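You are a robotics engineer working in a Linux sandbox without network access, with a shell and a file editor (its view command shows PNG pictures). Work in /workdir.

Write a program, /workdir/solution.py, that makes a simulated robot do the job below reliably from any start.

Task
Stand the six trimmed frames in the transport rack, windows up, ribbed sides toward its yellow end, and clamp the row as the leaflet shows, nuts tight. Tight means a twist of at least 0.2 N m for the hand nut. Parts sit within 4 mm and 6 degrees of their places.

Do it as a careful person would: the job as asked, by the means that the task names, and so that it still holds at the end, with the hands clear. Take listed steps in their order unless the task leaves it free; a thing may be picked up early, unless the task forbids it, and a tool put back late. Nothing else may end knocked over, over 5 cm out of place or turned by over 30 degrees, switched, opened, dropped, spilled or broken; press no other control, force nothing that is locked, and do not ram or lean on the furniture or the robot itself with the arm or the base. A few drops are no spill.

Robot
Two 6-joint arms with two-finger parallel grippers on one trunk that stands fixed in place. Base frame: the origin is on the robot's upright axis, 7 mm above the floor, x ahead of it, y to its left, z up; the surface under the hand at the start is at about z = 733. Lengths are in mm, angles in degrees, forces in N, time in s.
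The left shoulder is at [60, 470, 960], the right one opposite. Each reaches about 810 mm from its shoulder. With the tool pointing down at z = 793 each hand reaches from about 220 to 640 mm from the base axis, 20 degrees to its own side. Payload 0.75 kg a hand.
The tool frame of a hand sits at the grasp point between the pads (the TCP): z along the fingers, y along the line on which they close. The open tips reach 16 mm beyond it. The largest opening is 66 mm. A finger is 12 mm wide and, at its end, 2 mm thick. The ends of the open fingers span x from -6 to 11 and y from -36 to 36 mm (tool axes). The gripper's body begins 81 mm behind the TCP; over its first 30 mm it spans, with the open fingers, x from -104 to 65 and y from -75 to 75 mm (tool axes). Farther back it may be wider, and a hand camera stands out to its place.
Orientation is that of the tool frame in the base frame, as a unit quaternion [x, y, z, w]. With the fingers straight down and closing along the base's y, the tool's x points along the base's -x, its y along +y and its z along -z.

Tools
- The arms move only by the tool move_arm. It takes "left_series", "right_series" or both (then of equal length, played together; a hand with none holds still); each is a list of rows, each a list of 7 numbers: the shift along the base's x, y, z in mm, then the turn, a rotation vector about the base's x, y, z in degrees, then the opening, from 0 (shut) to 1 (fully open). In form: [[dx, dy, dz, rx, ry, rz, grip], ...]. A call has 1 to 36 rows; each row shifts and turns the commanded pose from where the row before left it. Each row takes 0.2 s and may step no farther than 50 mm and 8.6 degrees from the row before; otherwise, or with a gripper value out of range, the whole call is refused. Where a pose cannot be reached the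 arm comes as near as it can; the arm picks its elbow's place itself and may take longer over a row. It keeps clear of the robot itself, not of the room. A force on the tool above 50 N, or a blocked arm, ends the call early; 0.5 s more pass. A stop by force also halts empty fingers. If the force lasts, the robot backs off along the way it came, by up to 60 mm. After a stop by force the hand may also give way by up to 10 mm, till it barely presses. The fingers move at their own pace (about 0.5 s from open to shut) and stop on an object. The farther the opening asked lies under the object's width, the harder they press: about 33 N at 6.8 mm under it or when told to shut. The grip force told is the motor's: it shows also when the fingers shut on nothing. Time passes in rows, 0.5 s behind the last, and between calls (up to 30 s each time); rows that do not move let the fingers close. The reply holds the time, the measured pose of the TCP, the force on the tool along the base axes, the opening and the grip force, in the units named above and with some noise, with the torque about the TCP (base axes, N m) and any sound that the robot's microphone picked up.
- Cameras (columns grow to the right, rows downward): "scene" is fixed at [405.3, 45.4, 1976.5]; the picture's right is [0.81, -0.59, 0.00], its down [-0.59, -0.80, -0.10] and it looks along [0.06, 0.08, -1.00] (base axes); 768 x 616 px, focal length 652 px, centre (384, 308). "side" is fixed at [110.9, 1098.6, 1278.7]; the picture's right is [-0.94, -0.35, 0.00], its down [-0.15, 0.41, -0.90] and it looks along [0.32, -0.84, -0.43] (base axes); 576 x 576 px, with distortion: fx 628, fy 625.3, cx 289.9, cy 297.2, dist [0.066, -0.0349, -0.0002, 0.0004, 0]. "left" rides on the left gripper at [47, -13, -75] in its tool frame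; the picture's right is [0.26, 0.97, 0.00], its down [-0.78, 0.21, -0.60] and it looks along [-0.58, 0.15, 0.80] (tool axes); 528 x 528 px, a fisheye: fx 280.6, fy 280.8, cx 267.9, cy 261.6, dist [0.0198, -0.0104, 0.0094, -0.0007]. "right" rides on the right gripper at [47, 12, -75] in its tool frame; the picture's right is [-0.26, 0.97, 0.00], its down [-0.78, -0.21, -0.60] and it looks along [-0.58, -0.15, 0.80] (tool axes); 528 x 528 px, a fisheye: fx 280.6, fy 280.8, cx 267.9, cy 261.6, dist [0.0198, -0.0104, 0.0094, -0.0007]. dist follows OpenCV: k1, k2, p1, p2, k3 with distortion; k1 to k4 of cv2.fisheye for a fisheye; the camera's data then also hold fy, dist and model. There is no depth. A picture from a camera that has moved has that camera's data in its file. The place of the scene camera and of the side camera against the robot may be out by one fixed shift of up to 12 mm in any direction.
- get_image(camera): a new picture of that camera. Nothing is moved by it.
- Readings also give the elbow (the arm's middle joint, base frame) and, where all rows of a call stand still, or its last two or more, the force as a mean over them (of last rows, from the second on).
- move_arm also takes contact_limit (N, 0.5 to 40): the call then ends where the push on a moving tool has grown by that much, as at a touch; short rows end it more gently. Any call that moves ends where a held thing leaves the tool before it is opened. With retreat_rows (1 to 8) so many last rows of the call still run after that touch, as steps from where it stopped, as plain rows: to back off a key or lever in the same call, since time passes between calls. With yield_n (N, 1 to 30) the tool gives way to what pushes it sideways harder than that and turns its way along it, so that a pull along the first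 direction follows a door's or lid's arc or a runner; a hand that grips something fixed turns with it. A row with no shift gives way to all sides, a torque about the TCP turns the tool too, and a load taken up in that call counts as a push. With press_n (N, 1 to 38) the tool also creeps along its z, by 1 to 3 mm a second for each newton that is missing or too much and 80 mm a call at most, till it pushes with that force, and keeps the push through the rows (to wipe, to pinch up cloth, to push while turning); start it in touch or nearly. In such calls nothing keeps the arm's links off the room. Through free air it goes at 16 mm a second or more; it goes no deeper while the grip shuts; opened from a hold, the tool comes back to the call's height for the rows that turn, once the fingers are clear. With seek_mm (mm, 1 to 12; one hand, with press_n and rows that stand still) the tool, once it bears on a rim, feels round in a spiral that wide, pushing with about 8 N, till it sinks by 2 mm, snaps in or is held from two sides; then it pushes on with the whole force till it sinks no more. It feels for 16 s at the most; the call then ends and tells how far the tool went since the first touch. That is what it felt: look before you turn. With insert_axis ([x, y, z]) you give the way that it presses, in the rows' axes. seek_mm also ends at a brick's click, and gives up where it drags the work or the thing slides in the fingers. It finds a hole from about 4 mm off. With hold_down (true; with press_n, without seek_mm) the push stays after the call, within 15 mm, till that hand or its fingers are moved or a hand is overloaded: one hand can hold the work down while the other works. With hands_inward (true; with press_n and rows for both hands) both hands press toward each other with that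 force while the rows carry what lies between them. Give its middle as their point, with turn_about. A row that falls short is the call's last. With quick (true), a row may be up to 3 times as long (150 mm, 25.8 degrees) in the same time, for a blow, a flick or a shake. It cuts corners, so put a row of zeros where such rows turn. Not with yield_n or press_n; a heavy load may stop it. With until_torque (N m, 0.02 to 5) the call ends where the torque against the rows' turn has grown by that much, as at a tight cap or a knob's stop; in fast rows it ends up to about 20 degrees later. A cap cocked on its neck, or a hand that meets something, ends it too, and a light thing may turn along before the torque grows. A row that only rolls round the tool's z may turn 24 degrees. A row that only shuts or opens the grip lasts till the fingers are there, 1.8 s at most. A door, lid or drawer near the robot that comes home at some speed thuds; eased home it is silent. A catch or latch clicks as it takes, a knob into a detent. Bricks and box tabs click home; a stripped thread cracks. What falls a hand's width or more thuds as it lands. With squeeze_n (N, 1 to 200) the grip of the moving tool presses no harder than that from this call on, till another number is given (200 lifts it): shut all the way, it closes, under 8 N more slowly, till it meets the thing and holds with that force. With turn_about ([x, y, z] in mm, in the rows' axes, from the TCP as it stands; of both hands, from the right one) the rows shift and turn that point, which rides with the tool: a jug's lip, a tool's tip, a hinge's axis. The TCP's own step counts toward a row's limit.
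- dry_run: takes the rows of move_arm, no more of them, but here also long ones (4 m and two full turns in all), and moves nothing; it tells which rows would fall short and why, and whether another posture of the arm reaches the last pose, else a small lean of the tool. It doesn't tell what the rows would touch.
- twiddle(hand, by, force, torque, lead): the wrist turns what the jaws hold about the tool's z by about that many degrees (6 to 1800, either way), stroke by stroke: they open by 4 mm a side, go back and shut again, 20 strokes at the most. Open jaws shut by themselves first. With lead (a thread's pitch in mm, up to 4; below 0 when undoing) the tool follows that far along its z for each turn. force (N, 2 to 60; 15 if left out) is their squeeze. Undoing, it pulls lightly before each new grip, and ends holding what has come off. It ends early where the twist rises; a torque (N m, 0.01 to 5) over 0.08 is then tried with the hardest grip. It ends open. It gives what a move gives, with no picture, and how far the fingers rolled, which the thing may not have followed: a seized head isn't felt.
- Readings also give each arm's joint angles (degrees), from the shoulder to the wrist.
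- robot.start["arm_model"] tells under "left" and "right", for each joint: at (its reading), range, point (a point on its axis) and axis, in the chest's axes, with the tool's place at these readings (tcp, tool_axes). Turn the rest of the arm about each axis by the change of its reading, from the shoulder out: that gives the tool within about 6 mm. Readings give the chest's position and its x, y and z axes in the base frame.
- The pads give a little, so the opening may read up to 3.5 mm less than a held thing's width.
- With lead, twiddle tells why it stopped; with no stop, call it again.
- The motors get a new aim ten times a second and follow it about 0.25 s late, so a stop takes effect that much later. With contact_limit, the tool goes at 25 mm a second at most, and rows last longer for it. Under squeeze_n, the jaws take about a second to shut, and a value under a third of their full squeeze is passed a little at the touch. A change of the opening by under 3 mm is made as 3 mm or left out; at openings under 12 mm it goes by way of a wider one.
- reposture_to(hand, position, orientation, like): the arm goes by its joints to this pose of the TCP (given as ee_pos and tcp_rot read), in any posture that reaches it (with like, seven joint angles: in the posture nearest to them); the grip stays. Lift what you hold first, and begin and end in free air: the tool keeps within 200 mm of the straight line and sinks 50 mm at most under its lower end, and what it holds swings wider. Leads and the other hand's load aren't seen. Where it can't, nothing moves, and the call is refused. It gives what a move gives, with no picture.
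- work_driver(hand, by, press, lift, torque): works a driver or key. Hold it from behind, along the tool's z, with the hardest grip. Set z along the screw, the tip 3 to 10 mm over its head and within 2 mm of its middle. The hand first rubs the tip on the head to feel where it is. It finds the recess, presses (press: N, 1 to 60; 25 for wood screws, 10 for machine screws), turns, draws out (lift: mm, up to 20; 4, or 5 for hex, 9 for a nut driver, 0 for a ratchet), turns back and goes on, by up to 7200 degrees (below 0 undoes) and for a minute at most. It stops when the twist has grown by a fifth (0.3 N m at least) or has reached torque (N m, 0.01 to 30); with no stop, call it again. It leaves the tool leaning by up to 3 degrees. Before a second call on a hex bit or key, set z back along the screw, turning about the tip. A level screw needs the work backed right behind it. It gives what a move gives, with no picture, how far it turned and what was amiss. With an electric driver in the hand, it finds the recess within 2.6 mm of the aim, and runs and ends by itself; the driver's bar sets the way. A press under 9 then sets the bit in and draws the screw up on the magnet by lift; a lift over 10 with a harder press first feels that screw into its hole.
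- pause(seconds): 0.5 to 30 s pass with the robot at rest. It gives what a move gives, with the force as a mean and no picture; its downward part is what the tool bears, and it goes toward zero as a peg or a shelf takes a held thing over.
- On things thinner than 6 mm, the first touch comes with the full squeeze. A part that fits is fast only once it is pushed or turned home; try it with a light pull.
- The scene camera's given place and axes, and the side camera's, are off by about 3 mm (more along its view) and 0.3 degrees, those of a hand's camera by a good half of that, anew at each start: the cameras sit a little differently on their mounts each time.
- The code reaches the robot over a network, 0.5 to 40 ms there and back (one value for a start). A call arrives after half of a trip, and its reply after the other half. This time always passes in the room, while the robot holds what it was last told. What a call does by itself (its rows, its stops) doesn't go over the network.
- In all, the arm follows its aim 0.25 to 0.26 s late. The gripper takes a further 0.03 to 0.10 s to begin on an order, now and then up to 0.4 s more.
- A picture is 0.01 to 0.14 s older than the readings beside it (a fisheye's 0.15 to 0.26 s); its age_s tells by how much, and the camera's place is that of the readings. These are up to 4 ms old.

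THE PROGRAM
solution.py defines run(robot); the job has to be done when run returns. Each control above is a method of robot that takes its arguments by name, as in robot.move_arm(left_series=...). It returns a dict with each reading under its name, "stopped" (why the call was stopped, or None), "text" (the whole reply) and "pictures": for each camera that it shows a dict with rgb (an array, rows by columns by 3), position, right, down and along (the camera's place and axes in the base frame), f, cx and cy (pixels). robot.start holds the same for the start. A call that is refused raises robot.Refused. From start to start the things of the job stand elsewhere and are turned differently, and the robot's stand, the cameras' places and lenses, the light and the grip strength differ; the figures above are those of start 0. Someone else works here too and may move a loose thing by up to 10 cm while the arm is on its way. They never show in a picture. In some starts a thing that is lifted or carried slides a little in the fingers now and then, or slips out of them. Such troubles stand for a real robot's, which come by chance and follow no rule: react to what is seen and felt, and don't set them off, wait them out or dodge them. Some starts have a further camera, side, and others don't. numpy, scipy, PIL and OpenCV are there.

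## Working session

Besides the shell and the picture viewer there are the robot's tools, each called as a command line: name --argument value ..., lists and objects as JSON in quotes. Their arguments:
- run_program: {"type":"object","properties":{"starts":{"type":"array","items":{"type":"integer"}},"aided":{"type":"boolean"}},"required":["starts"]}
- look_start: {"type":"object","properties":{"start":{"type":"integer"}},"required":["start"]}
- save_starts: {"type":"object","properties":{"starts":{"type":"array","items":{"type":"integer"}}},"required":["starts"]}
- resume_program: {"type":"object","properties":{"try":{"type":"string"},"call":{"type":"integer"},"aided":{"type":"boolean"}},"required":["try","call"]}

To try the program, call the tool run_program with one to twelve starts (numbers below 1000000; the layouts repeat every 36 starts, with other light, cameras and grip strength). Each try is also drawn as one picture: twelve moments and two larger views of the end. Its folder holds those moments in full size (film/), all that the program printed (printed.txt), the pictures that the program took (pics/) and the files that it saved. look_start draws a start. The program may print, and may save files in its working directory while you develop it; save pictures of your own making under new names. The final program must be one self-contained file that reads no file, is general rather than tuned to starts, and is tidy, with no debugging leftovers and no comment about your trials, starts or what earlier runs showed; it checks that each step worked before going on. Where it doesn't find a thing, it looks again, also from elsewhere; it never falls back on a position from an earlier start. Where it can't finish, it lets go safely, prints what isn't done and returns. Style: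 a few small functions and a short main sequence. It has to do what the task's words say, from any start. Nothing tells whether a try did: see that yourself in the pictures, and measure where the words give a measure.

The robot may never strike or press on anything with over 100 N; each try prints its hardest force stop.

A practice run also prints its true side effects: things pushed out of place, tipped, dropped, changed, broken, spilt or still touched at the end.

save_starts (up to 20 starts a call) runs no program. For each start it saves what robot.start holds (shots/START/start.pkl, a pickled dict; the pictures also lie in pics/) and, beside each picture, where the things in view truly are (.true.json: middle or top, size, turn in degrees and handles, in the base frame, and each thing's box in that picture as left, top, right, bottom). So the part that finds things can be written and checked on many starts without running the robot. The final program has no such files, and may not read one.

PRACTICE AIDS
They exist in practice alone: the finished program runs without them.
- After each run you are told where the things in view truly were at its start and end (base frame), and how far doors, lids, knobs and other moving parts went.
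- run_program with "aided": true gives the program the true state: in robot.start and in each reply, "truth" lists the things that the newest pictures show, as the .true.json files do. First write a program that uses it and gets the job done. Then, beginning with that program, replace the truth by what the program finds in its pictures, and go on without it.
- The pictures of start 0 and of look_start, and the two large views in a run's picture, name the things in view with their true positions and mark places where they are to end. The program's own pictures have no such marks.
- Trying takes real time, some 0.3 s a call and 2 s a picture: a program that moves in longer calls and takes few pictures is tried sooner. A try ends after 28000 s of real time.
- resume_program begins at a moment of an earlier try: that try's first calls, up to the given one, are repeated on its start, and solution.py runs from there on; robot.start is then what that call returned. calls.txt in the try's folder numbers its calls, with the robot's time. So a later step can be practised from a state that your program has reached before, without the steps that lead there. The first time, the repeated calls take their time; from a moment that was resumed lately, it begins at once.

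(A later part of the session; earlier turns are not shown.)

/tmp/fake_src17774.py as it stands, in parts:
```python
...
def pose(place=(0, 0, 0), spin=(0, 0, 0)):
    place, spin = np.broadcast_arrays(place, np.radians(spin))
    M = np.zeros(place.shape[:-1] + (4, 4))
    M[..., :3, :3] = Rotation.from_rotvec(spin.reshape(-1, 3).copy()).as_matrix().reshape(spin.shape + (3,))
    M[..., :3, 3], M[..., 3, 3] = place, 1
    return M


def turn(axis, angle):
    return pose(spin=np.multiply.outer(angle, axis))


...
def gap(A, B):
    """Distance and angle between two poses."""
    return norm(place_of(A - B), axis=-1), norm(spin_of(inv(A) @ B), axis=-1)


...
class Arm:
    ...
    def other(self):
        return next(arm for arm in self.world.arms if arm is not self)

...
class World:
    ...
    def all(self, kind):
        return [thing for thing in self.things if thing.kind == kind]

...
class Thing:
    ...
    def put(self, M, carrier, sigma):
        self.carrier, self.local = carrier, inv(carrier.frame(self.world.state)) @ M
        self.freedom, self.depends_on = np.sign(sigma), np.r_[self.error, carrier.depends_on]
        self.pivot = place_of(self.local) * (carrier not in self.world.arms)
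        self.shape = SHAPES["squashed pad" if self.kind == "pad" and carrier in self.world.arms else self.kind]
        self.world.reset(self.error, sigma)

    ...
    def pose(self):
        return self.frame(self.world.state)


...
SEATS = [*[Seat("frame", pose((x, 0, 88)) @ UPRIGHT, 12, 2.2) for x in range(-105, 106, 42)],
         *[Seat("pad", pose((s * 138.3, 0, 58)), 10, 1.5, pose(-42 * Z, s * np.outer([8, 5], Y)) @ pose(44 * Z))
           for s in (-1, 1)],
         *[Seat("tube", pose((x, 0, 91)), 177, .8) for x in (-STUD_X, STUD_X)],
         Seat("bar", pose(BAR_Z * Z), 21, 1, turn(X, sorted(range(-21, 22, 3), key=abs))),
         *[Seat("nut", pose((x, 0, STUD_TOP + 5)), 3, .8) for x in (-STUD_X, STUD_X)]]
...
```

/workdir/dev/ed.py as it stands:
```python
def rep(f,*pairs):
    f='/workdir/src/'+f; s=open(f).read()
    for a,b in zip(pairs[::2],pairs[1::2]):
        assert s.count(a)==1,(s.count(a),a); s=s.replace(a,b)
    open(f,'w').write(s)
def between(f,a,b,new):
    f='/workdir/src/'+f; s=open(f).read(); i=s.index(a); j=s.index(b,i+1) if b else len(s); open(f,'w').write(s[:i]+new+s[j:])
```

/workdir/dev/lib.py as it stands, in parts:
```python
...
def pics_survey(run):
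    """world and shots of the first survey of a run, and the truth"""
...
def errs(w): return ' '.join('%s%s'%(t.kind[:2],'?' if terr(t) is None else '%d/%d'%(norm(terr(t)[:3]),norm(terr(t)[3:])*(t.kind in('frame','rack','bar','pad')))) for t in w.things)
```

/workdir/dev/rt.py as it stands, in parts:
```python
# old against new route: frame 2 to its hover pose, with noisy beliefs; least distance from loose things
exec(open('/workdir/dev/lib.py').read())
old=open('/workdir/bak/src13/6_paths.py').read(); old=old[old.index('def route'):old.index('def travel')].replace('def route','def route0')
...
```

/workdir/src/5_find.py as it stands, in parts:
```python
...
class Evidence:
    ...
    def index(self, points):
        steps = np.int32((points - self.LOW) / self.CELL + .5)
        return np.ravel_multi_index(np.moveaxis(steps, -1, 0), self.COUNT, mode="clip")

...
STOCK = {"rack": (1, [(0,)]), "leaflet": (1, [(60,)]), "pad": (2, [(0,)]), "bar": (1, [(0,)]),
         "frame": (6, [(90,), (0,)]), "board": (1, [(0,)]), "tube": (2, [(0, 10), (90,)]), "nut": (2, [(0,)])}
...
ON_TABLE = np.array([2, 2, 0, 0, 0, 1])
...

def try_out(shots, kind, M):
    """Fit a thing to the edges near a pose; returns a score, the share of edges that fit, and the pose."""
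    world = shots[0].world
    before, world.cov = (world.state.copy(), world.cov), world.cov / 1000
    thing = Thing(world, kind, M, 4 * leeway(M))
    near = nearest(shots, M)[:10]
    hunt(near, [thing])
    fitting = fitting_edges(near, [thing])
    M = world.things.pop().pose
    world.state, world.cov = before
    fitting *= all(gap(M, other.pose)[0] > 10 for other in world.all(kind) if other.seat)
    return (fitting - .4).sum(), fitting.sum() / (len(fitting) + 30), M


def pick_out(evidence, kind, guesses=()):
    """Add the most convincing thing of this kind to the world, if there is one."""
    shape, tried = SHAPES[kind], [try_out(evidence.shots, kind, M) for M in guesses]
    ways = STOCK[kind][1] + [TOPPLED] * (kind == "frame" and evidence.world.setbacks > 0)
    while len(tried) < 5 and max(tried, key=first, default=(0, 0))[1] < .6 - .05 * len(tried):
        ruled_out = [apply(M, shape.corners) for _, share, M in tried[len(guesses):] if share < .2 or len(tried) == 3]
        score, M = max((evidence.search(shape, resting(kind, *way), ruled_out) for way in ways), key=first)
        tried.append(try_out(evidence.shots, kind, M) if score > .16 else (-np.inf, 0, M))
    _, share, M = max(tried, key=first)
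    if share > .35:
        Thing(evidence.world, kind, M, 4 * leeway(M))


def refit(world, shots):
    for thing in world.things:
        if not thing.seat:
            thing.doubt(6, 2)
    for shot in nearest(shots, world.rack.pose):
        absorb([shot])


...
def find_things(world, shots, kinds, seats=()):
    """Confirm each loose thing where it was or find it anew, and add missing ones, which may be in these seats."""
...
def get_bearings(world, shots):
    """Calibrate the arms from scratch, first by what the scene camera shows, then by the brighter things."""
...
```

```bash
cd /workdir && cp bak/sol062.py solution.py && head -c 2500 runs/065_start567/printed.txt; echo; cat src/4_vision.py
```

```text
[('rack', ([0.0, 0.0, 0.0], [0.0, 0.0, -0.0])), ('leaflet', ([-48.3, 246.5, 134.9], [60.8, -2.6, -4.7])), ('bar', ([9.8, -176.3, 8.0], [-0.0, -0.0, -178.5])), ('pad', ([101.1, -126.3, 45.0], [-0.0, -0.0, -90.3])), ('pad', ([101.0, -126.3, 45.0], [-0.0, 0.0, 89.7])), ('board', ([-296.5, -164.1, -0.0], [-0.0, -0.0, -156.9])), ('nut', ([-448.1, -125.2, 8.0], [-0.0, 0.0, 49.1])), ('nut', ([-474.5, -176.8, 8.0], [-0.0, 0.0, -3.7])), ('tube', ([-324.1, -175.8, 88.0], [-0.0, -0.0, -134.5])), ('tube', ([-268.7, -152.1, 88.0], [0.0, 0.0, 156.8])), ('frame', ([334.0, -101.6, 18.0], [-0.0, 0.0, 2.1])), ('frame', ([-242.0, 44.2, 75.0], [70.0, 68.2, 68.2])), ('frame', ([295.9, 183.3, 18.0], [-0.0, -0.0, -88.2])), ('frame', ([-298.3, 24.9, 75.0], [70.1, -68.1, -68.1])), ('frame', ([-381.0, 59.4, 75.0], [72.8, 63.5, 63.5])), ('frame', ([-481.6, 116.4, 75.0], [79.2, -50.8, -50.8]))]
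left  legs 1 pads [([101.1, -126.3, 45.0], [-0.0, -0.0, -90.3]), ([101.0, -126.3, 45.0], [-0.0, 0.0, 89.7])]
left  legs 1 pads [([101.1, -126.3, 45.0], [-0.0, -0.0, -90.3]), ([101.0, -126.3, 45.0], [-0.0, 0.0, 89.7])]
right  legs 1 pads [([100.9, -126.3, 45.0], [-0.0, -0.0, -90.3]), ([100.9, -126.3, 45.0], [-0.0, 0.0, 89.7])]
left  legs 1 pads [([100.9, -126.3, 45.0], [-0.0, -0.0, -90.3]), ([100.9, -126.3, 45.0], [-0.0, 0.0, 89.7])]
left held legs 5 pads [([100.4, -126.1, 45.0], [-0.0, 0.0, -90.3]), ([100.3, -126.1, 45.0], [0.0, 0.0, 89.7])]
  rack [493.7  16.7 734.1] [ -0.   -0.  -77.3] off [ 0.4  0.5 -0.1 -3.8  1.4 -4.1]
  to ([-230.9, 36.6, 199.8], [70.0, 68.5, 68.1]) [16, 17, 18, 19, 19, 20, 21, 22, 22, 23, 24, 25, 25, 26, 26, 27, 27, 28, 28, 28]
  to ([-231.9, 37.3, 283.9], [70.0, 68.5, 68.1]) [28, 29, 29, 29, 29, 30, 30, 31, 32, 34, 36, 38, 40, 40, 40, 40, 40, 40, 40, 40]
  to ([-157.4, -93.1, 335.9], [69.3, 69.3, 69.3]) [40, 40, 40, 38, 37, 37, 38, 39, 40, 40, 40, 40, 40, 40, 40, 40, 40, 40, 40, 40]
  to ([-73.2, -34.3, 179.0], [69.3, 69.3, 69.3]) [40, 40, 40, 40, 40, 37, 32, 30, 31, 34, 39, 40, 40, 40, 40, 40, 40, 40, 40, 40]
  to ([-105.0, 0.0, 110.0], [69.3, 69.3, 69.3]) [40, 40, 40, 40, 40, 40, 40, 40, 40, 40, 40, 40, 36, 33, 29, 25, 22, 18, 15, 11]
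right  legs 2 pads [([100.4, -126.1, 45.0], [-0.0, 0.0, -90.3]), ([100.3, -126.1, 45.0], [0.0, 0.0, 89.7])]
right  legs 3 pads [([100.4, -126.1, 45.0], [-0.0, 0.0, -90.3]), ([100.3, -126.1, 45.0], [0.0, 0.0, 89.7])]
right  legs 2 pads [([101.5, -125.7, 45.0], [-0.0, 0.0, -90.4]), ([101.5, -125.7, 45.0], [0.0, 0.0, 89.6])]
left held legs 
# ---------------------------------------------------------------- what is believed, and pictures

JITTER, POOR_FIT, GOOD_FIT = np.array([.3, .3, .3, .08, .08, .08]), .37, .68


class World:
    """The robot, the things, and a Gaussian belief about everything that is not known exactly."""

    def __init__(self, robot):
        self.robot, self.things, self.colours, self.last_shot = robot, [], COLOURS.copy(), {}
        self.state, self.cov, self.setbacks = np.zeros(0), np.zeros((0, 0)), 0
        self.height = self.depends_on = self.unknowns([10])
        self.scene_error = self.unknowns([6, 6, 8, .3, .3, .3])
        self.jitters = [self.unknowns(JITTER) for _ in range(3)]
        self.arms = [Arm(self, "left"), Arm(self, "right")]
        self.pose_errors = [self.unknowns(np.zeros(6)) for _ in range(17)]
        self.first_cov = self.cov.copy()

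    def unknowns(self, sigma):
        index = len(self.state) + np.arange(len(sigma))
        self.state, self.cov = np.pad(self.state, (0, len(sigma))), np.pad(self.cov, (0, len(sigma)))
        self.reset(index, sigma)
        return index

    def reset(self, index, sigma):
        self.state[index] = self.cov[index] = self.cov[:, index] = 0
        self.loosen(index, sigma)

    def loosen(self, index, sigma):
        self.cov[index, index] += np.square(sigma) + 1e-8

    def frame(self, state):
        """The table top."""
        return pose((740 + state[..., self.height]) * Z)

    @property
    def table(self):
        return self.frame(self.state)

    @property
    def rack(self):
        return self.things[0]

    def all(self, kind):
        return [thing for thing in self.things if thing.kind == kind]

    def solids(self, without=None):
        fixed = [(SHAPES["table"], self.table), (SHAPES["platform"], pose())]
        return fixed + [(thing.shape, thing.pose) for thing in self.things if thing is not without]


class Thing:
    """A rigid thing that rests on the table or rides on the rack or in a hand."""

    def __init__(self, world, kind, M, sigma):
        self.world, self.kind, self.seat = world, kind, None
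        self.error = next(error for error in world.pose_errors if all(error is not t.error for t in world.things))
        self.put(M, world, sigma)
        world.things.append(self)

    def put(self, M, carrier, sigma):
        self.carrier, self.local = carrier, inv(carrier.frame(self.world.state)) @ M
        self.freedom, self.depends_on = np.sign(sigma), np.r_[self.error, carrier.depends_on]
        self.pivot = place_of(self.local) * (carrier not in self.world.arms)
        self.shape = SHAPES["squashed pad" if self.kind == "pad" and carrier in self.world.arms else self.kind]
        self.world.reset(self.error, sigma)

    def doubt(self, shift, angle):
        self.world.loosen(self.error, self.freedom * np.repeat([shift, angle], 3))

    def frame(self, state):
        error = pose(self.pivot + state[..., self.error[:3]], state[..., self.error[3:]]) @ pose(-self.pivot)
        return self.carrier.frame(state) @ error @ self.local

    @property
    def pose(self):
        return self.frame(self.world.state)


class Shot:
    """A picture with its lens and the arms' postures."""

    def __init__(self, world, arm=None):
        name, at_rest = arm.name if arm else "scene", world.robot.pause(seconds=.5)
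        for one in world.arms:
            one.note(at_rest)
        data = world.robot.get_image(camera=name)["pictures"][name]
        self.world, self.arm, self.rgb = world, arm, cv2.GaussianBlur(np.float32(data["rgb"]), (0, 0), .7)
        self.focal, self.centre = np.array([data["f"], data.get("fy", data["f"])]), np.array([data["cx"], data["cy"]])
        self.bulge = [*data["dist"][::-1], 1] if arm else None
        self.told = pose(data["position"], spin_of(np.transpose([data["right"], data["down"], data["along"]])))
        self.postures = {one: (one.read, one.opening) for one in world.arms}
        self.jitter, world.last_shot[arm] = world.jitters[0], self
        self.clear = self.clear_view()

    def imagined(self, q):
        """What this hand's camera would take in from another posture."""
        view, arm = copy.copy(self), self.arm
        view.postures = {arm: (q - arm.offsets, 66), arm.other: (arm.other.read, arm.other.opening)}
        view.clear = view.clear_view()
        return view

    def distance(self, M):
        """From the hand's camera; the scene camera counts as near to everything."""
        return gap(self.pose, M)[0] if self.arm else 0

    def blurred(self, sigma):
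        return cv2.GaussianBlur(self.rgb, (0, 0), sigma)

    def frame(self, state):
        if self.arm:
            error = state[..., self.arm.mount_error]
            nominal = self.arm.fk(self.postures[self.arm][0] + state[..., self.arm.joint_error]) @ self.arm.mount
        else:
            error, nominal = state[..., self.world.scene_error], self.told
        error = error + state[..., self.jitter]
        return nominal @ pose(error[..., :3], error[..., 3:])

    @property
    def pose(self):
        return self.frame(self.world.state)

    def project(self, points):
        """Pixels of points in the camera's frame."""
        radius = np.hypot(points[..., 0], points[..., 1]) + 1e-9
        angle = np.arctan2(radius, points[..., 2]).clip(0, 1.5)
        size = angle * np.polyval(self.bulge, angle ** 2) if self.arm else np.tan(angle)
        return self.centre + self.focal * points[..., :2] * (size / radius)[..., None]

    def pixels(self, points):
        return self.project(apply(inv(self.pose), points))

    def clear_view(self):
        """1 where neither an arm nor the rim of the lens is in the way."""
        mask = np.full(self.rgb.shape[:2], not self.arm, np.uint8)
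        cv2.circle(mask, self.centre.astype(int).tolist(), 295, 1, -1)
        to_camera = inv(self.pose)
        for arm, (read, opening) in self.postures.items():
            for block in arm.blocks(read + arm.offsets, opening):
                local = apply(to_camera, block)
                local = local[(unit(local)[:, 2] > .4) & (local[:, 2] > 12)]
                if len(local):
                    cv2.fillConvexPoly(mask, cv2.convexHull(np.int32(self.project(local))), 0)
        return cv2.erode(mask, np.ones((11, 11)), borderValue=0)


def lookup(image, pixels):
    flat = np.float32(pixels).reshape(-1, 2)
    rows = np.pad(flat, ((0, 512 - len(flat) % 512), (0, 0))).reshape(-1, 512, 2)
    values = cv2.remap(image, rows, None, cv2.INTER_LINEAR).reshape(-1, *image.shape[2:])
    return values[:len(flat)].reshape(pixels.shape[:-1] + image.shape[2:])


def first_hit(solids, eye, points):
    """Depth and paint of what is seen from the eye toward each point."""
    rays = unit(points - eye)
    depth, paint = np.full(len(rays), 1e5), np.full(len(rays), WALL)
    for shape, M in solids:
        new_depth, new_paint = shape.hit((eye - place_of(M)) @ M[:3, :3], rays @ M[:3, :3])
        depth, paint = np.minimum(depth, new_depth), np.where(new_depth < depth, new_paint, paint)
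    return depth, paint


def visible_edges(thing, eye, solids):
    """Edge points of a thing between two paints, neither a black face that mirrors: places, sideways steps, paints."""
    M = thing.pose
    local_eye = (eye - place_of(M)) @ M[:3, :3]
    points, along = thing.shape.edges(local_eye, np.clip(norm(local_eye) / 55, 2, 7))
    distance = norm(points - local_eye, axis=1)
    aside = np.cross(along, unit(points - local_eye))
    steep, aside = norm(aside, axis=1) > .2, unit(aside) * (distance[:, None] / 280).clip(0, 2)
    probes = apply(M, np.vstack([points, points + aside, points - aside]))
    depth, paint = (v.reshape(3, -1) for v in first_hit(solids, eye, probes))
    mirrors = (paint[1:] == BLACK) & (depth[1:] < distance - 3 * norm(aside, axis=1))
    keep = steep & (depth[0] > distance - .5) & (paint[1] != paint[2]) & ~mirrors.any(0)
    return points[keep], aside[keep], paint[1:, keep]


class Outline:
    """The edges of one thing as one picture should show them; near edges are measured in larger pixels."""

    def __init__(self, shot, thing, solids):
        world, eye, self.shot, self.thing = shot.world, place_of(shot.pose), shot, thing
        self.points, aside, paints = visible_edges(thing, eye, solids)
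        places = apply(thing.pose, np.array([self.points, self.points + aside]))
        (here, beside), (a, b) = shot.pixels(places), world.colours[paints]
        self.contrast = unit(unit(a) - unit(b) + (a - b) / norm(a + b, axis=1, keepdims=True))
        self.normals = unit(beside - here) * (180 / norm(places[0] - eye, axis=1, keepdims=True)).clip(1, 3)
        self.shiny = (paints == STEEL).any(0)
        seen = np.flatnonzero((lookup(shot.clear, here) > 0) & (a != b).any(1))
        self.keep(np.sort(seen[np.unique(np.c_[here // 4, self.normals > 0][seen], axis=0, return_index=True)[1]]))
        camera = np.r_[shot.arm.joint_error, shot.arm.mount_error] if shot.arm else world.scene_error
        self.index = np.unique(np.r_[camera, thing.depends_on, shot.jitter])
        self.trust = 1 / (.5 + len(self.points) / 120)

    def keep(self, some):
        self.points, self.normals = self.points[some], self.normals[some]
        self.contrast, self.shiny = self.contrast[some], self.shiny[some]

    def pixels(self, state):
        return self.shot.project(apply(inv(self.shot.frame(state)) @ self.thing.frame(state), self.points))

    def slopes(self, state):
        """How far each edge moves across itself, in pixels, per unit of each unknown."""
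        result = np.zeros((len(self.points), len(state)))
        moved = self.pixels(state + .01 * np.eye(len(state))[self.index]) - self.pixels(state)
        result[:, self.index] = ((moved * self.normals).sum(2) / (self.normals ** 2).sum(1)).T / .01
        return result

    def strength(self, image, pixels, width):
        step = lookup(image, pixels + width * self.normals) - lookup(image, pixels - width * self.normals)
        return np.where(self.shiny, .6 * norm(step, axis=-1), (step * self.contrast).sum(-1))

    def match(self, reach):
        """For each edge point: how far off the picture's edge lies, and whether there is one."""
        shifts, pixels = np.arange(-reach - 1, reach + 1.1, .5), self.pixels(self.shot.world.state)
        profile = self.strength(self.shot.rgb, pixels + shifts[:, None, None] * self.normals, 1)
        peaks = profile[2:-2] * (profile[2:-2] >= np.maximum(profile[1:-3], profile[3:-1]))
        best = (peaks * np.exp(-.5 * (shifts[2:-2, None] / reach) ** 2)).argmax(0) + 2
        before, peak, after = (profile[best + d, np.arange(len(best))] for d in (-2, 0, 2))
        fraction = np.clip(.5 * (after - before) / (2 * peak - before - after).clip(1e-6), -.5, .5)
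        return shifts[best] + fraction, peaks.max(0) > 6

    def fitting(self):
        miss, found = self.match(4)
        return found & (abs(miss) < 1.3)


def outlines_of(shots, things):
    solids = shots[0].world.solids()
    outlines = (Outline(shot, thing, solids) for shot in shots for thing in things)
    return [outline for outline in outlines if len(outline.points) >= 8]


def fitting_edges(shots, things):
    return np.concatenate([[], *[outline.fitting() for outline in outlines_of(shots, things)]])


def hunt(shots, things):
    """Shift the belief to where the things fit the blurred pictures best, by a narrowing random search."""
    world, outlines = shots[0].world, outlines_of(shots, things)
    if not outlines:
        return
    total, (variances, axes) = sum(len(o.points) for o in outlines), np.linalg.eigh(world.cov)
    for outline in outlines:
        outline.keep(slice(None, None, 1 + total // 300))
    root, slopes = axes * np.sqrt(variances.clip(0)), np.vstack([o.slopes(world.state) for o in outlines])
    _, sizes, ways = np.linalg.svd(slopes @ root / len(slopes) ** .5, full_matrices=False)
    root, spread = root @ ways[sizes > .2].T, norm(sizes)
    best, scale = np.zeros((1, root.shape[1])), 1.2
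    while scale * spread > 1:
        blur, count = np.clip(scale * spread / 3, 1, 6), int(np.clip(250 * scale * spread, 500, 4000))
        draws = np.vstack([best, RNG.choice(best, count) + scale * RNG.normal(size=(count, root.shape[1]))])
        strengths = [o.strength(o.shot.blurred(blur), o.pixels(world.state + draws @ root.T), blur) for o in outlines]
        cost = (.003 + .5 / total) * (draws ** 2).sum(1) - np.tanh(np.hstack(strengths) / 30).mean(1)
        best, scale = np.pad(draws[np.argsort(cost)[:10]], ((0, 3), (0, 0))), scale * .55
    world.state = world.state + root @ best[0]


def fit_edges(world, outlines, prior, reach):
    """One robust Kalman step from the prior; returns the covariance that goes with it."""
    if not outlines:
        world.state = prior
        return world.cov
    slopes = np.vstack([o.slopes(world.state) for o in outlines])
    miss, found = np.hstack([o.match(reach) for o in outlines])
    trust = found * np.concatenate([np.full(len(o.points), o.trust) for o in outlines])
    target, left = miss + slopes @ (world.state - prior), miss
    for _ in range(5):
        weighted = slopes.T * trust / (1 + (3 * left / reach) ** 2)
        cov = np.linalg.solve(np.eye(len(prior)) + world.cov @ (weighted @ slopes), world.cov)
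        step = cov @ (weighted @ target)
        left = target - slopes @ step
    world.state = prior + step
    return (cov + cov.T) / 2


def absorb(shots, focus=()):
    """Improve the belief by up to three pictures, after a search for the things in focus."""
    world = shots[0].world
    for shot, jitter in zip(shots, world.jitters):
        shot.jitter = jitter
        world.reset(jitter, JITTER)
    for thing in world.things:
        thing.doubt(.12, .04)
    prior = world.state.copy()
    hunt(shots, focus)
    fit_edges(world, outlines_of(shots, world.things), prior, 5)
    outlines = outlines_of(shots, world.things)
    for reach in (3, 2, 2):
        cov = fit_edges(world, outlines, prior, reach)
        outlines = [outline for outline in outlines if outline.fitting().mean() > POOR_FIT]
    world.cov = cov


def spot(shots, thing, doubts, least=POOR_FIT):
    """Absorb pictures, starting over with the next doubt about the thing until it fits; returns the fit, 0 to 1."""
    world, results = thing.world, []
    before, group = (world.state, world.cov), [one for one in world.things if thing in (one, one.carrier)]
    for attempt, doubt in enumerate(doubts):
        world.state, world.cov = map(np.copy, before)
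        thing.doubt(*doubt)
        absorb(shots, group)
        fit = np.mean([.5, *fitting_edges(shots, group)])
        results.append((fit - .1 * attempt, fit, world.state, world.cov))
        if fit > GOOD_FIT:
            break
    _, fit, *after = max(results, key=first)
    world.state, world.cov = after if fit > least else before
    return fit
```

```bash
cd /workdir && sed -n 20,200p dev/lib.py; ls dev
```

```text
    for s in shots:
        s.jitter=w.jitters[0]; s.world=w; s.arm=s.arm and w.arms[w0.arms.index(s.arm)]; s.postures={w.arms[w0.arms.index(a)]:p for a,p in s.postures.items()}
    return w,shots,truth
def fake_world(i):
    w=World(FR(i)); th={}
    for f in glob.glob(f'/workdir/shots/{i}/pics/*.true.json'):
        for t in json.load(open(f))['things']:
            if t['name'] in NAMES and abs(t['centre'][1])<750: th[t['name'],tuple(t['centre'])]=true_pose(t)
    th=sorted(th.values(),key=lambda p:p[0]!='rack'); R=th[0][1]
    w.state[w.height]=R[2,3]-740
    for k,M in th: Thing(w,k,M,[1,1,0,0,0,1])
    w.area=Delaunay(np.vstack([apply(t.pose,t.shape.corners)[:,:2]+d for t in w.things for d in((-15,0),(0,50),(0,-50))]))
    if not w.all('leaflet'):
        R=R@turn(Z,180*(R[1,0]>0)); Thing(w,'leaflet',R@pose((-25,225,0))@resting('leaflet',60),[1,1,0,0,0,1])
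    for a in w.arms: a.read=a.wanted=AWAY; a.command=a.fk(AWAY)
    return w
_fw=fake_world; _try_out=try_out
def fake_world(i):
    w=_fw(i); f=f'/workdir/shots/{i}/leaflet.npy'; t=w.all('leaflet')[0]
    if abs(abs((inv(w.rack.pose)@t.pose)[1,3])-225)>.01: return w
    if not os.path.exists(f):
        class Rb(FR):
            def pause(s,**k): return s.start
            def get_image(s,**k): return s.start
        w.robot=Rb(i); s=Shot(w); w.colours[TABLE]=table_colour(s); w.things.remove(t); _spot([s],w.rack,[(0,0)]); r=max((_try_out([s],'leaflet',pose(RNG.normal(size=3)*(20,25,0)+(50,0,0))@pose(place_of(t.pose))@turn(Z,RNG.normal()*6)@pose(-place_of(t.pose))@t.pose if k>2 else Evidence([s]).search(SHAPES['leaflet'],resting('leaflet',60),[])[1]) for k in range(40)),key=first); print('leaflet',i,r[:2],place_of(inv(w.rack.pose)@r[2])); np.save(f,inv(w.rack.pose)@r[2]); return fake_world(i)
    t.put(w.rack.pose@np.load(f),w,ON_TABLE); return w
def rec(f):
    if not os.path.exists(f): r,n=f.split(':'); f=sorted(glob.glob(f'/workdir/runs/{r[:3]}_start{r[4:]}/v{n}*.rec'))[0]
    w,shots,thing,doubts,Dev.truth,Dev.rack,who=undump(f); return w,shots,thing,doubts,who
def zoom(shot,thing,size=620,gamma=.55,margin=25,dots=True):
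    w=shot.world; P=shot.pixels(apply(thing.pose,thing.shape.points)).clip(0,528); c=(P.min(0)+P.max(0))/2; h=np.ptp(P,axis=0).max()/2+margin; k=size/2/h
    A=np.array([[k,0,size/2-k*c[0]],[0,k,size/2-k*c[1]]]); im=cv2.warpAffine((255*(shot.rgb[:,:,::-1]/255)**gamma).astype(np.uint8),A,(size,size),flags=cv2.INTER_CUBIC)
    for o in outlines_of([shot],w.things) if dots else ():
        for p,ok in zip(o.pixels(w.state),o.fitting()):
            x,y=np.round(A@[*p,1]).astype(int)
            if 1<x<size and 1<y<size: im[y-1:y+2,x-1:x+2]=((0,255,255) if ok else (255,0,255) if thing.kind=='nut' else (0,0,255)) if o.thing is thing else ((255,255,0) if ok else (255,0,128))
    m=cv2.warpAffine(shot.clear,A,(size,size)); im[cv2.morphologyEx(m,cv2.MORPH_GRADIENT,np.ones((2,2)))>0]=(255,128,0)
    return im
def sheet(rows,f='/tmp/m.png'):
    n=max(map(len,rows)); cv2.imwrite(f,np.vstack([np.hstack(r+[0*r[0]]*(n-len(r))) for r in rows]))
def pics_survey(run):
    """world and shots of the first survey of a run, and the truth"""
    st=int(run.split('start')[1]); w=World(FR(0)); F=[f for f in sorted(glob.glob(f'/workdir/runs/{run}/pics/*.png'),key=lambda f:int(os.path.basename(f).split('_')[0])) if not os.path.basename(f).startswith('000')][:21]
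    D=[dict(json.load(open(f[:-3]+'json')),rgb=cv2.imread(f)[:,:,::-1]) for f in F]
    def rd(k):
        o={}
        for a,d in zip(w.arms,D[k:k+2]):
            M=pose(d['position'],spin_of(np.transpose([d['right'],d['down'],d['along']])))@inv(a.mount) if k else a.fk(AWAY)
            o.update({a.name+'_ee_pos':place_of(M),a.name+'_tcp_rot':Rotation.from_matrix(M[:3,:3]).as_quat(),a.name+'_opening':66,a.name+'_ft_torque':[0,0,0]})
        return o
    class Rb:
        k=0
        def pause(s,**k): return rd(s.k and (s.k-1)//2*2+1)
        def get_image(s,camera): s.k+=1; return {'pictures':{camera:D[s.k-1]}}
    w.robot=Rb(); shots=[Shot(w)]+[Shot(w,a) for _ in range(10) for a in w.arms]; th={}
    for f in glob.glob(f'/workdir/shots/{st%36}/pics/*.true.json'):
        for t in json.load(open(f))['things']:
            if t['name'] in NAMES and abs(t['centre'][1])<750: th[t['name'],tuple(t['centre'])]=t
    Dev.truth=list(th.values())
    return w,shots,Dev.truth
def errs(w): return ' '.join('%s%s'%(t.kind[:2],'?' if terr(t) is None else '%d/%d'%(norm(terr(t)[:3]),norm(terr(t)[3:])*(t.kind in('frame','rack','bar','pad')))) for t in w.things)
a.txt
b.txt
ba.py
ba_005_start0.pkl
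ba_005_start4.pkl
ba_005_start9.pkl
base0.py
boxfit.py
boxposes.pkl
calib.pkl
carve.py
carve0.npz
carve1.npz
carve2.py
chain.py
chain.sh
ed.py
exp_nut.py
fake.py
fake.txt
fake0.txt
fake1.txt
fing.py
fing2.py
fit1.py
fit_bar.pkl
fit_frame.pkl
fit_nut.pkl
fit_pad.pkl
fit_rack.pkl
fit_tube.pkl
fr.py
fr2.py
fr3.py
geo.py
gk.py
kfit.py
kfit2.py
kin.py
kin_005_start0_off+sag+play.pkl
kin_005_start0_off+sag.pkl
kin_005_start0_off.pkl
kin_005_start4_off+sag+play.pkl
kin_005_start4_off+sag.pkl
kin_005_start4_off.pkl
kin_005_start9_off+sag+play.pkl
kin_005_start9_off+sag.pkl
kin_005_start9_off.pkl
kposes9.pkl
lagv.py
lg.sh
lib.py
looks.txt
m.png
m2.png
meas.py
meas2.py
meas3.py
mont.py
nuttrack.py
ov.sh
pc.py
pm.py
poses_005_start0.pkl
poses_005_start4.pkl
poses_005_start9.pkl
pq.py
probe.py
prof.py
ps.py
pz.py
racktrack.py
res.py
res2.py
resume.txt
rt.py
rv.py
rv2.py
sc.py
scene9.pkl
sh.sh
summ.py
summ.txt
sv.py
t.py
t10.py
t11.py
t12.py
t13.py
t14.py
t15.py
t2.py
t3.py
t4.py
t5.py
t6.py
t7.py
t8.py
t9.py
track.py
undef.py
vis0.bak
vis0.py
```

```bash
cd /workdir && cat > dev/sv2.py <<'E'
# first survey of recorded runs with several seeds; OLD=1: duplicates only rejected against seated things
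exec(open('/workdir/dev/lib.py').read())
if os.environ.get('OLD'):
    o=open('/workdir/bak/src13/5_find.py').read(); exec(o[o.index('def try_out'):o.index('def pick_out')])
def dups(w): return [a.kind for a,b in itertools.combinations(w.things,2) if a.kind==b.kind and gap(a.pose,b.pose)[0]<19]
for run in sys.argv[2:]:
  for seed in eval(sys.argv[1]):
    RNG=np.random.default_rng(seed); w,shots,_=pics_survey(run); t=time.time()
    get_bearings(w,shots); d=dups(w)
    if os.environ.get('DUP'): a,b=w.all('pad'); b.put(a.pose@turn(Z,180),w,4*ON_TABLE)
    if not os.environ.get('SHORT'): refit(w,shots); find_things(w,shots,STOCK,SEATS[:1]); refit(w,shots)
    print(run,seed,len(w.things),'dups',d,dups(w),errs(w),'%.0fs'%(time.time()-t),flush=True)
E
cd src && PYTHONPATH=../dev python3 - <<'E'
from ed import *
rep('5_find.py','all(gap(M, other.pose)[0] > 10 for other in world.all(kind) if other.seat)','all(gap(M, other.pose)[0] > 17 for other in world.all(kind))',
'''"""Fit a thing to the edges near a pose; returns a score, the share of edges that fit, and the pose."""''',
'''"""Fit a thing to the edges near a pose; returns a score, the share of edges that fit, and the pose.
    Where it coincides with a known thing, no edge counts."""''')
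E
cd ..; (OLD=1 SHORT=1 timeout 280 python3 dev/sv2.py "range(12)" 065_start567 > /tmp/a.txt 2>&1 & (DUP=1 timeout 140 python3 dev/sv2.py "range(3)" 065_start567; timeout 140 python3 dev/sv2.py "range(3)" 065_start567) > /tmp/b.txt 2>&1; wait); cat /tmp/a.txt; echo; cat /tmp/b.txt
```

```text
065_start567 0 10 dups ['pad'] ['pad'] ra7/0 le? ba1/0 pa1/0 pa1/0 bo4/0 nu4/0 nu3/0 tu4/0 tu3/0 18s
065_start567 1 10 dups ['pad'] ['pad'] ra7/0 le? ba2/0 pa1/0 pa1/0 bo3/0 nu3/0 nu4/0 tu4/0 tu3/0 18s
065_start567 2 10 dups [] [] ra7/0 le? ba1/0 pa1/0 pa2/0 bo4/0 nu3/0 nu4/0 tu4/0 tu3/0 19s
065_start567 3 10 dups [] [] ra7/0 le? ba2/0 pa1/0 pa2/0 bo4/0 nu3/0 nu4/0 tu4/0 tu3/0 18s
065_start567 4 10 dups [] [] ra7/0 le? ba2/0 pa1/0 pa2/0 bo4/0 nu3/0 nu4/0 tu4/0 tu3/0 18s
065_start567 5 10 dups ['pad'] ['pad'] ra8/0 le? ba1/0 pa1/0 pa1/0 bo4/0 nu4/0 nu3/0 tu4/0 tu3/0 18s
065_start567 6 10 dups [] [] ra7/0 le? ba2/0 pa1/0 pa2/0 bo3/0 nu4/0 nu3/0 tu3/0 tu3/0 17s
065_start567 7 10 dups [] [] ra7/0 le? ba2/0 pa1/0 pa2/0 bo4/0 nu4/0 nu3/0 tu4/0 tu3/0 17s
065_start567 8 10 dups ['pad'] ['pad'] ra8/0 le? ba1/0 pa1/0 pa1/0 bo4/0 nu3/0 nu4/0 tu3/0 tu3/0 16s
065_start567 9 10 dups [] [] ra7/0 le? ba1/0 pa1/0 bo3/0 nu4/0 nu3/0 pa2/0 tu4/0 tu3/0 17s
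065_start567 10 10 dups ['pad'] ['pad'] ra7/0 le? ba2/0 pa1/1 pa1/0 bo4/0 nu4/0 nu3/0 tu3/0 tu3/0 17s
065_start567 11 10 dups ['pad'] ['pad'] ra8/0 le? ba1/0 pa1/0 pa1/0 bo3/0 nu4/0 nu3/0 tu3/0 tu4/0 16s

065_start567 0 16 dups [] [] ra9/0 le? ba2/0 pa1/0 pa2/0 bo4/0 nu4/0 nu4/0 tu3/0 tu4/0 fr1/0 fr2/0 fr4/0 fr3/0 fr4/0 fr5/0 51s
065_start567 1 16 dups [] [] ra9/0 le? ba2/0 pa1/0 pa2/0 bo4/0 nu4/0 nu4/0 tu4/0 tu3/0 fr1/0 fr4/0 fr2/0 fr3/0 fr4/0 fr? 51s
065_start567 0 16 dups [] [] ra9/0 le? ba2/0 pa2/0 pa1/0 bo4/0 nu4/0 nu4/0 tu3/0 tu4/0 fr1/0 fr4/0 fr2/0 fr3/0 fr4/0 fr5/0 47s
065_start567 1 16 dups [] [] ra9/0 le? ba2/0 pa2/0 pa1/0 bo4/0 nu4/0 nu4/0 tu4/0 tu3/0 fr1/0 fr4/0 fr2/0 fr3/0 fr4/0 fr5/0 46s
```

```bash
cd /workdir && cat dev/pz.py | head -20; sed -n 164,198p runs/062_start568/calls.txt | cut -c1-220; python3 dev/pz.py 062_start568 196_right 213_right 217_left 221_left 224_right 230_right
```

```text
import sys,glob,cv2,numpy as np,os
r=sys.argv[1]; S=int(os.environ.get('S',660)); C=int(os.environ.get('C',3)); ims=[]
for n in sys.argv[2:]:
    f=glob.glob(f'/workdir/runs/{r}/pics/%03d_*.png'%int(n))[0]
    im=cv2.resize((255*(cv2.imread(f)/255)**.5).astype(np.uint8)[:400,40:490],(S,S*8//9),interpolation=cv2.INTER_CUBIC); cv2.putText(im,os.path.basename(f)[:-4],(4,16),0,.55,(0,255,255),2); ims.append(im)
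ims+=[0*ims[0]]*(-len(ims)%C)
cv2.imwrite('/tmp/m.png',np.vstack([np.hstack(ims[i:i+C]) for i in range(0,len(ims),C)]))
164 304.0 s get_image
165 305.1 s pause
166 305.1 s get_image
167 309.4 s move_arm
168 310.5 s move_arm
169 311.6 s move_arm
170 312.8 s move_arm
171 314.9 s move_arm
172 316.6 s move_arm
173 317.9 s move_arm
174 319.0 s move_arm
175 320.1 s move_arm
176 323.1 s move_arm
177 324.2 s move_arm
178 327.3 s move_arm
179 330.0 s move_arm
180 331.6 s move_arm
181 332.6 s pause
182 332.6 s get_image
183 335.6 s move_arm
184 336.6 s pause
185 336.6 s get_image
186 346.1 s move_arm
187 349.2 s move_arm
188 350.2 s pause
189 350.2 s get_image
190 352.6 s move_arm
191 353.6 s pause
192 353.6 s get_image
193 364.1 s move_arm
194 366.6 s move_arm
195 368.9 s move_arm
196 369.9 s pause
197 369.9 s get_image
198 373.5 s move_armTraceback (most recent call last):
  File "/workdir/dev/pz.py", line 4, in <module>
    f=glob.glob(f'/workdir/runs/{r}/pics/%03d_*.png'%int(n))[0]
                                                     ~~~^^^
ValueError: invalid literal for int() with base 10: '196_right'
```

```bash
cd /workdir && grep -n "def terr" -A8 src/hook.py; (nohup python3 dev/sv2.py "[0,1]" 062_start55{7,8,9} 062_start56{0,1,2} > /tmp/a.txt 2>&1 &) ; (nohup python3 dev/sv2.py "[0,1]" 062_start56{3,4,5,6,7,8} > /tmp/b.txt 2>&1 &); python3 dev/pz.py 062_start568 196 213 217 221 224 230
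```

```text
30:def terr(thing):
31-    if not rack_truth(): return None
32-    R=true_pose(Dev.rack)[1]; D=R@inv(thing.world.rack.pose) if thing.kind!='rack' else pose(); E=D@thing.pose
33-    c=[(norm(place_of(M-E)),i,M,t) for i,t in enumerate(Dev.truth) for k,M in [true_pose(t)] if k==thing.kind]
34-    if not c or min(c)[0]>60: return None
35-    _,_,M,t=min(c); M=min(M@SYMMETRIES.get(thing.kind,pose()[None]),key=lambda M:gap(M,E)[1]); s=spin_of(E@inv(M))
36-    if thing.kind in('tube','nut'): s=s-M[:3,2]*(s@M[:3,2])
37-    return np.r_[(place_of(E@inv(pose(NAMES[t['name']][1])))-t['centre'])@R[:3,:3],s@R[:3,:3]].round(1)
38-def picture(shot):
```

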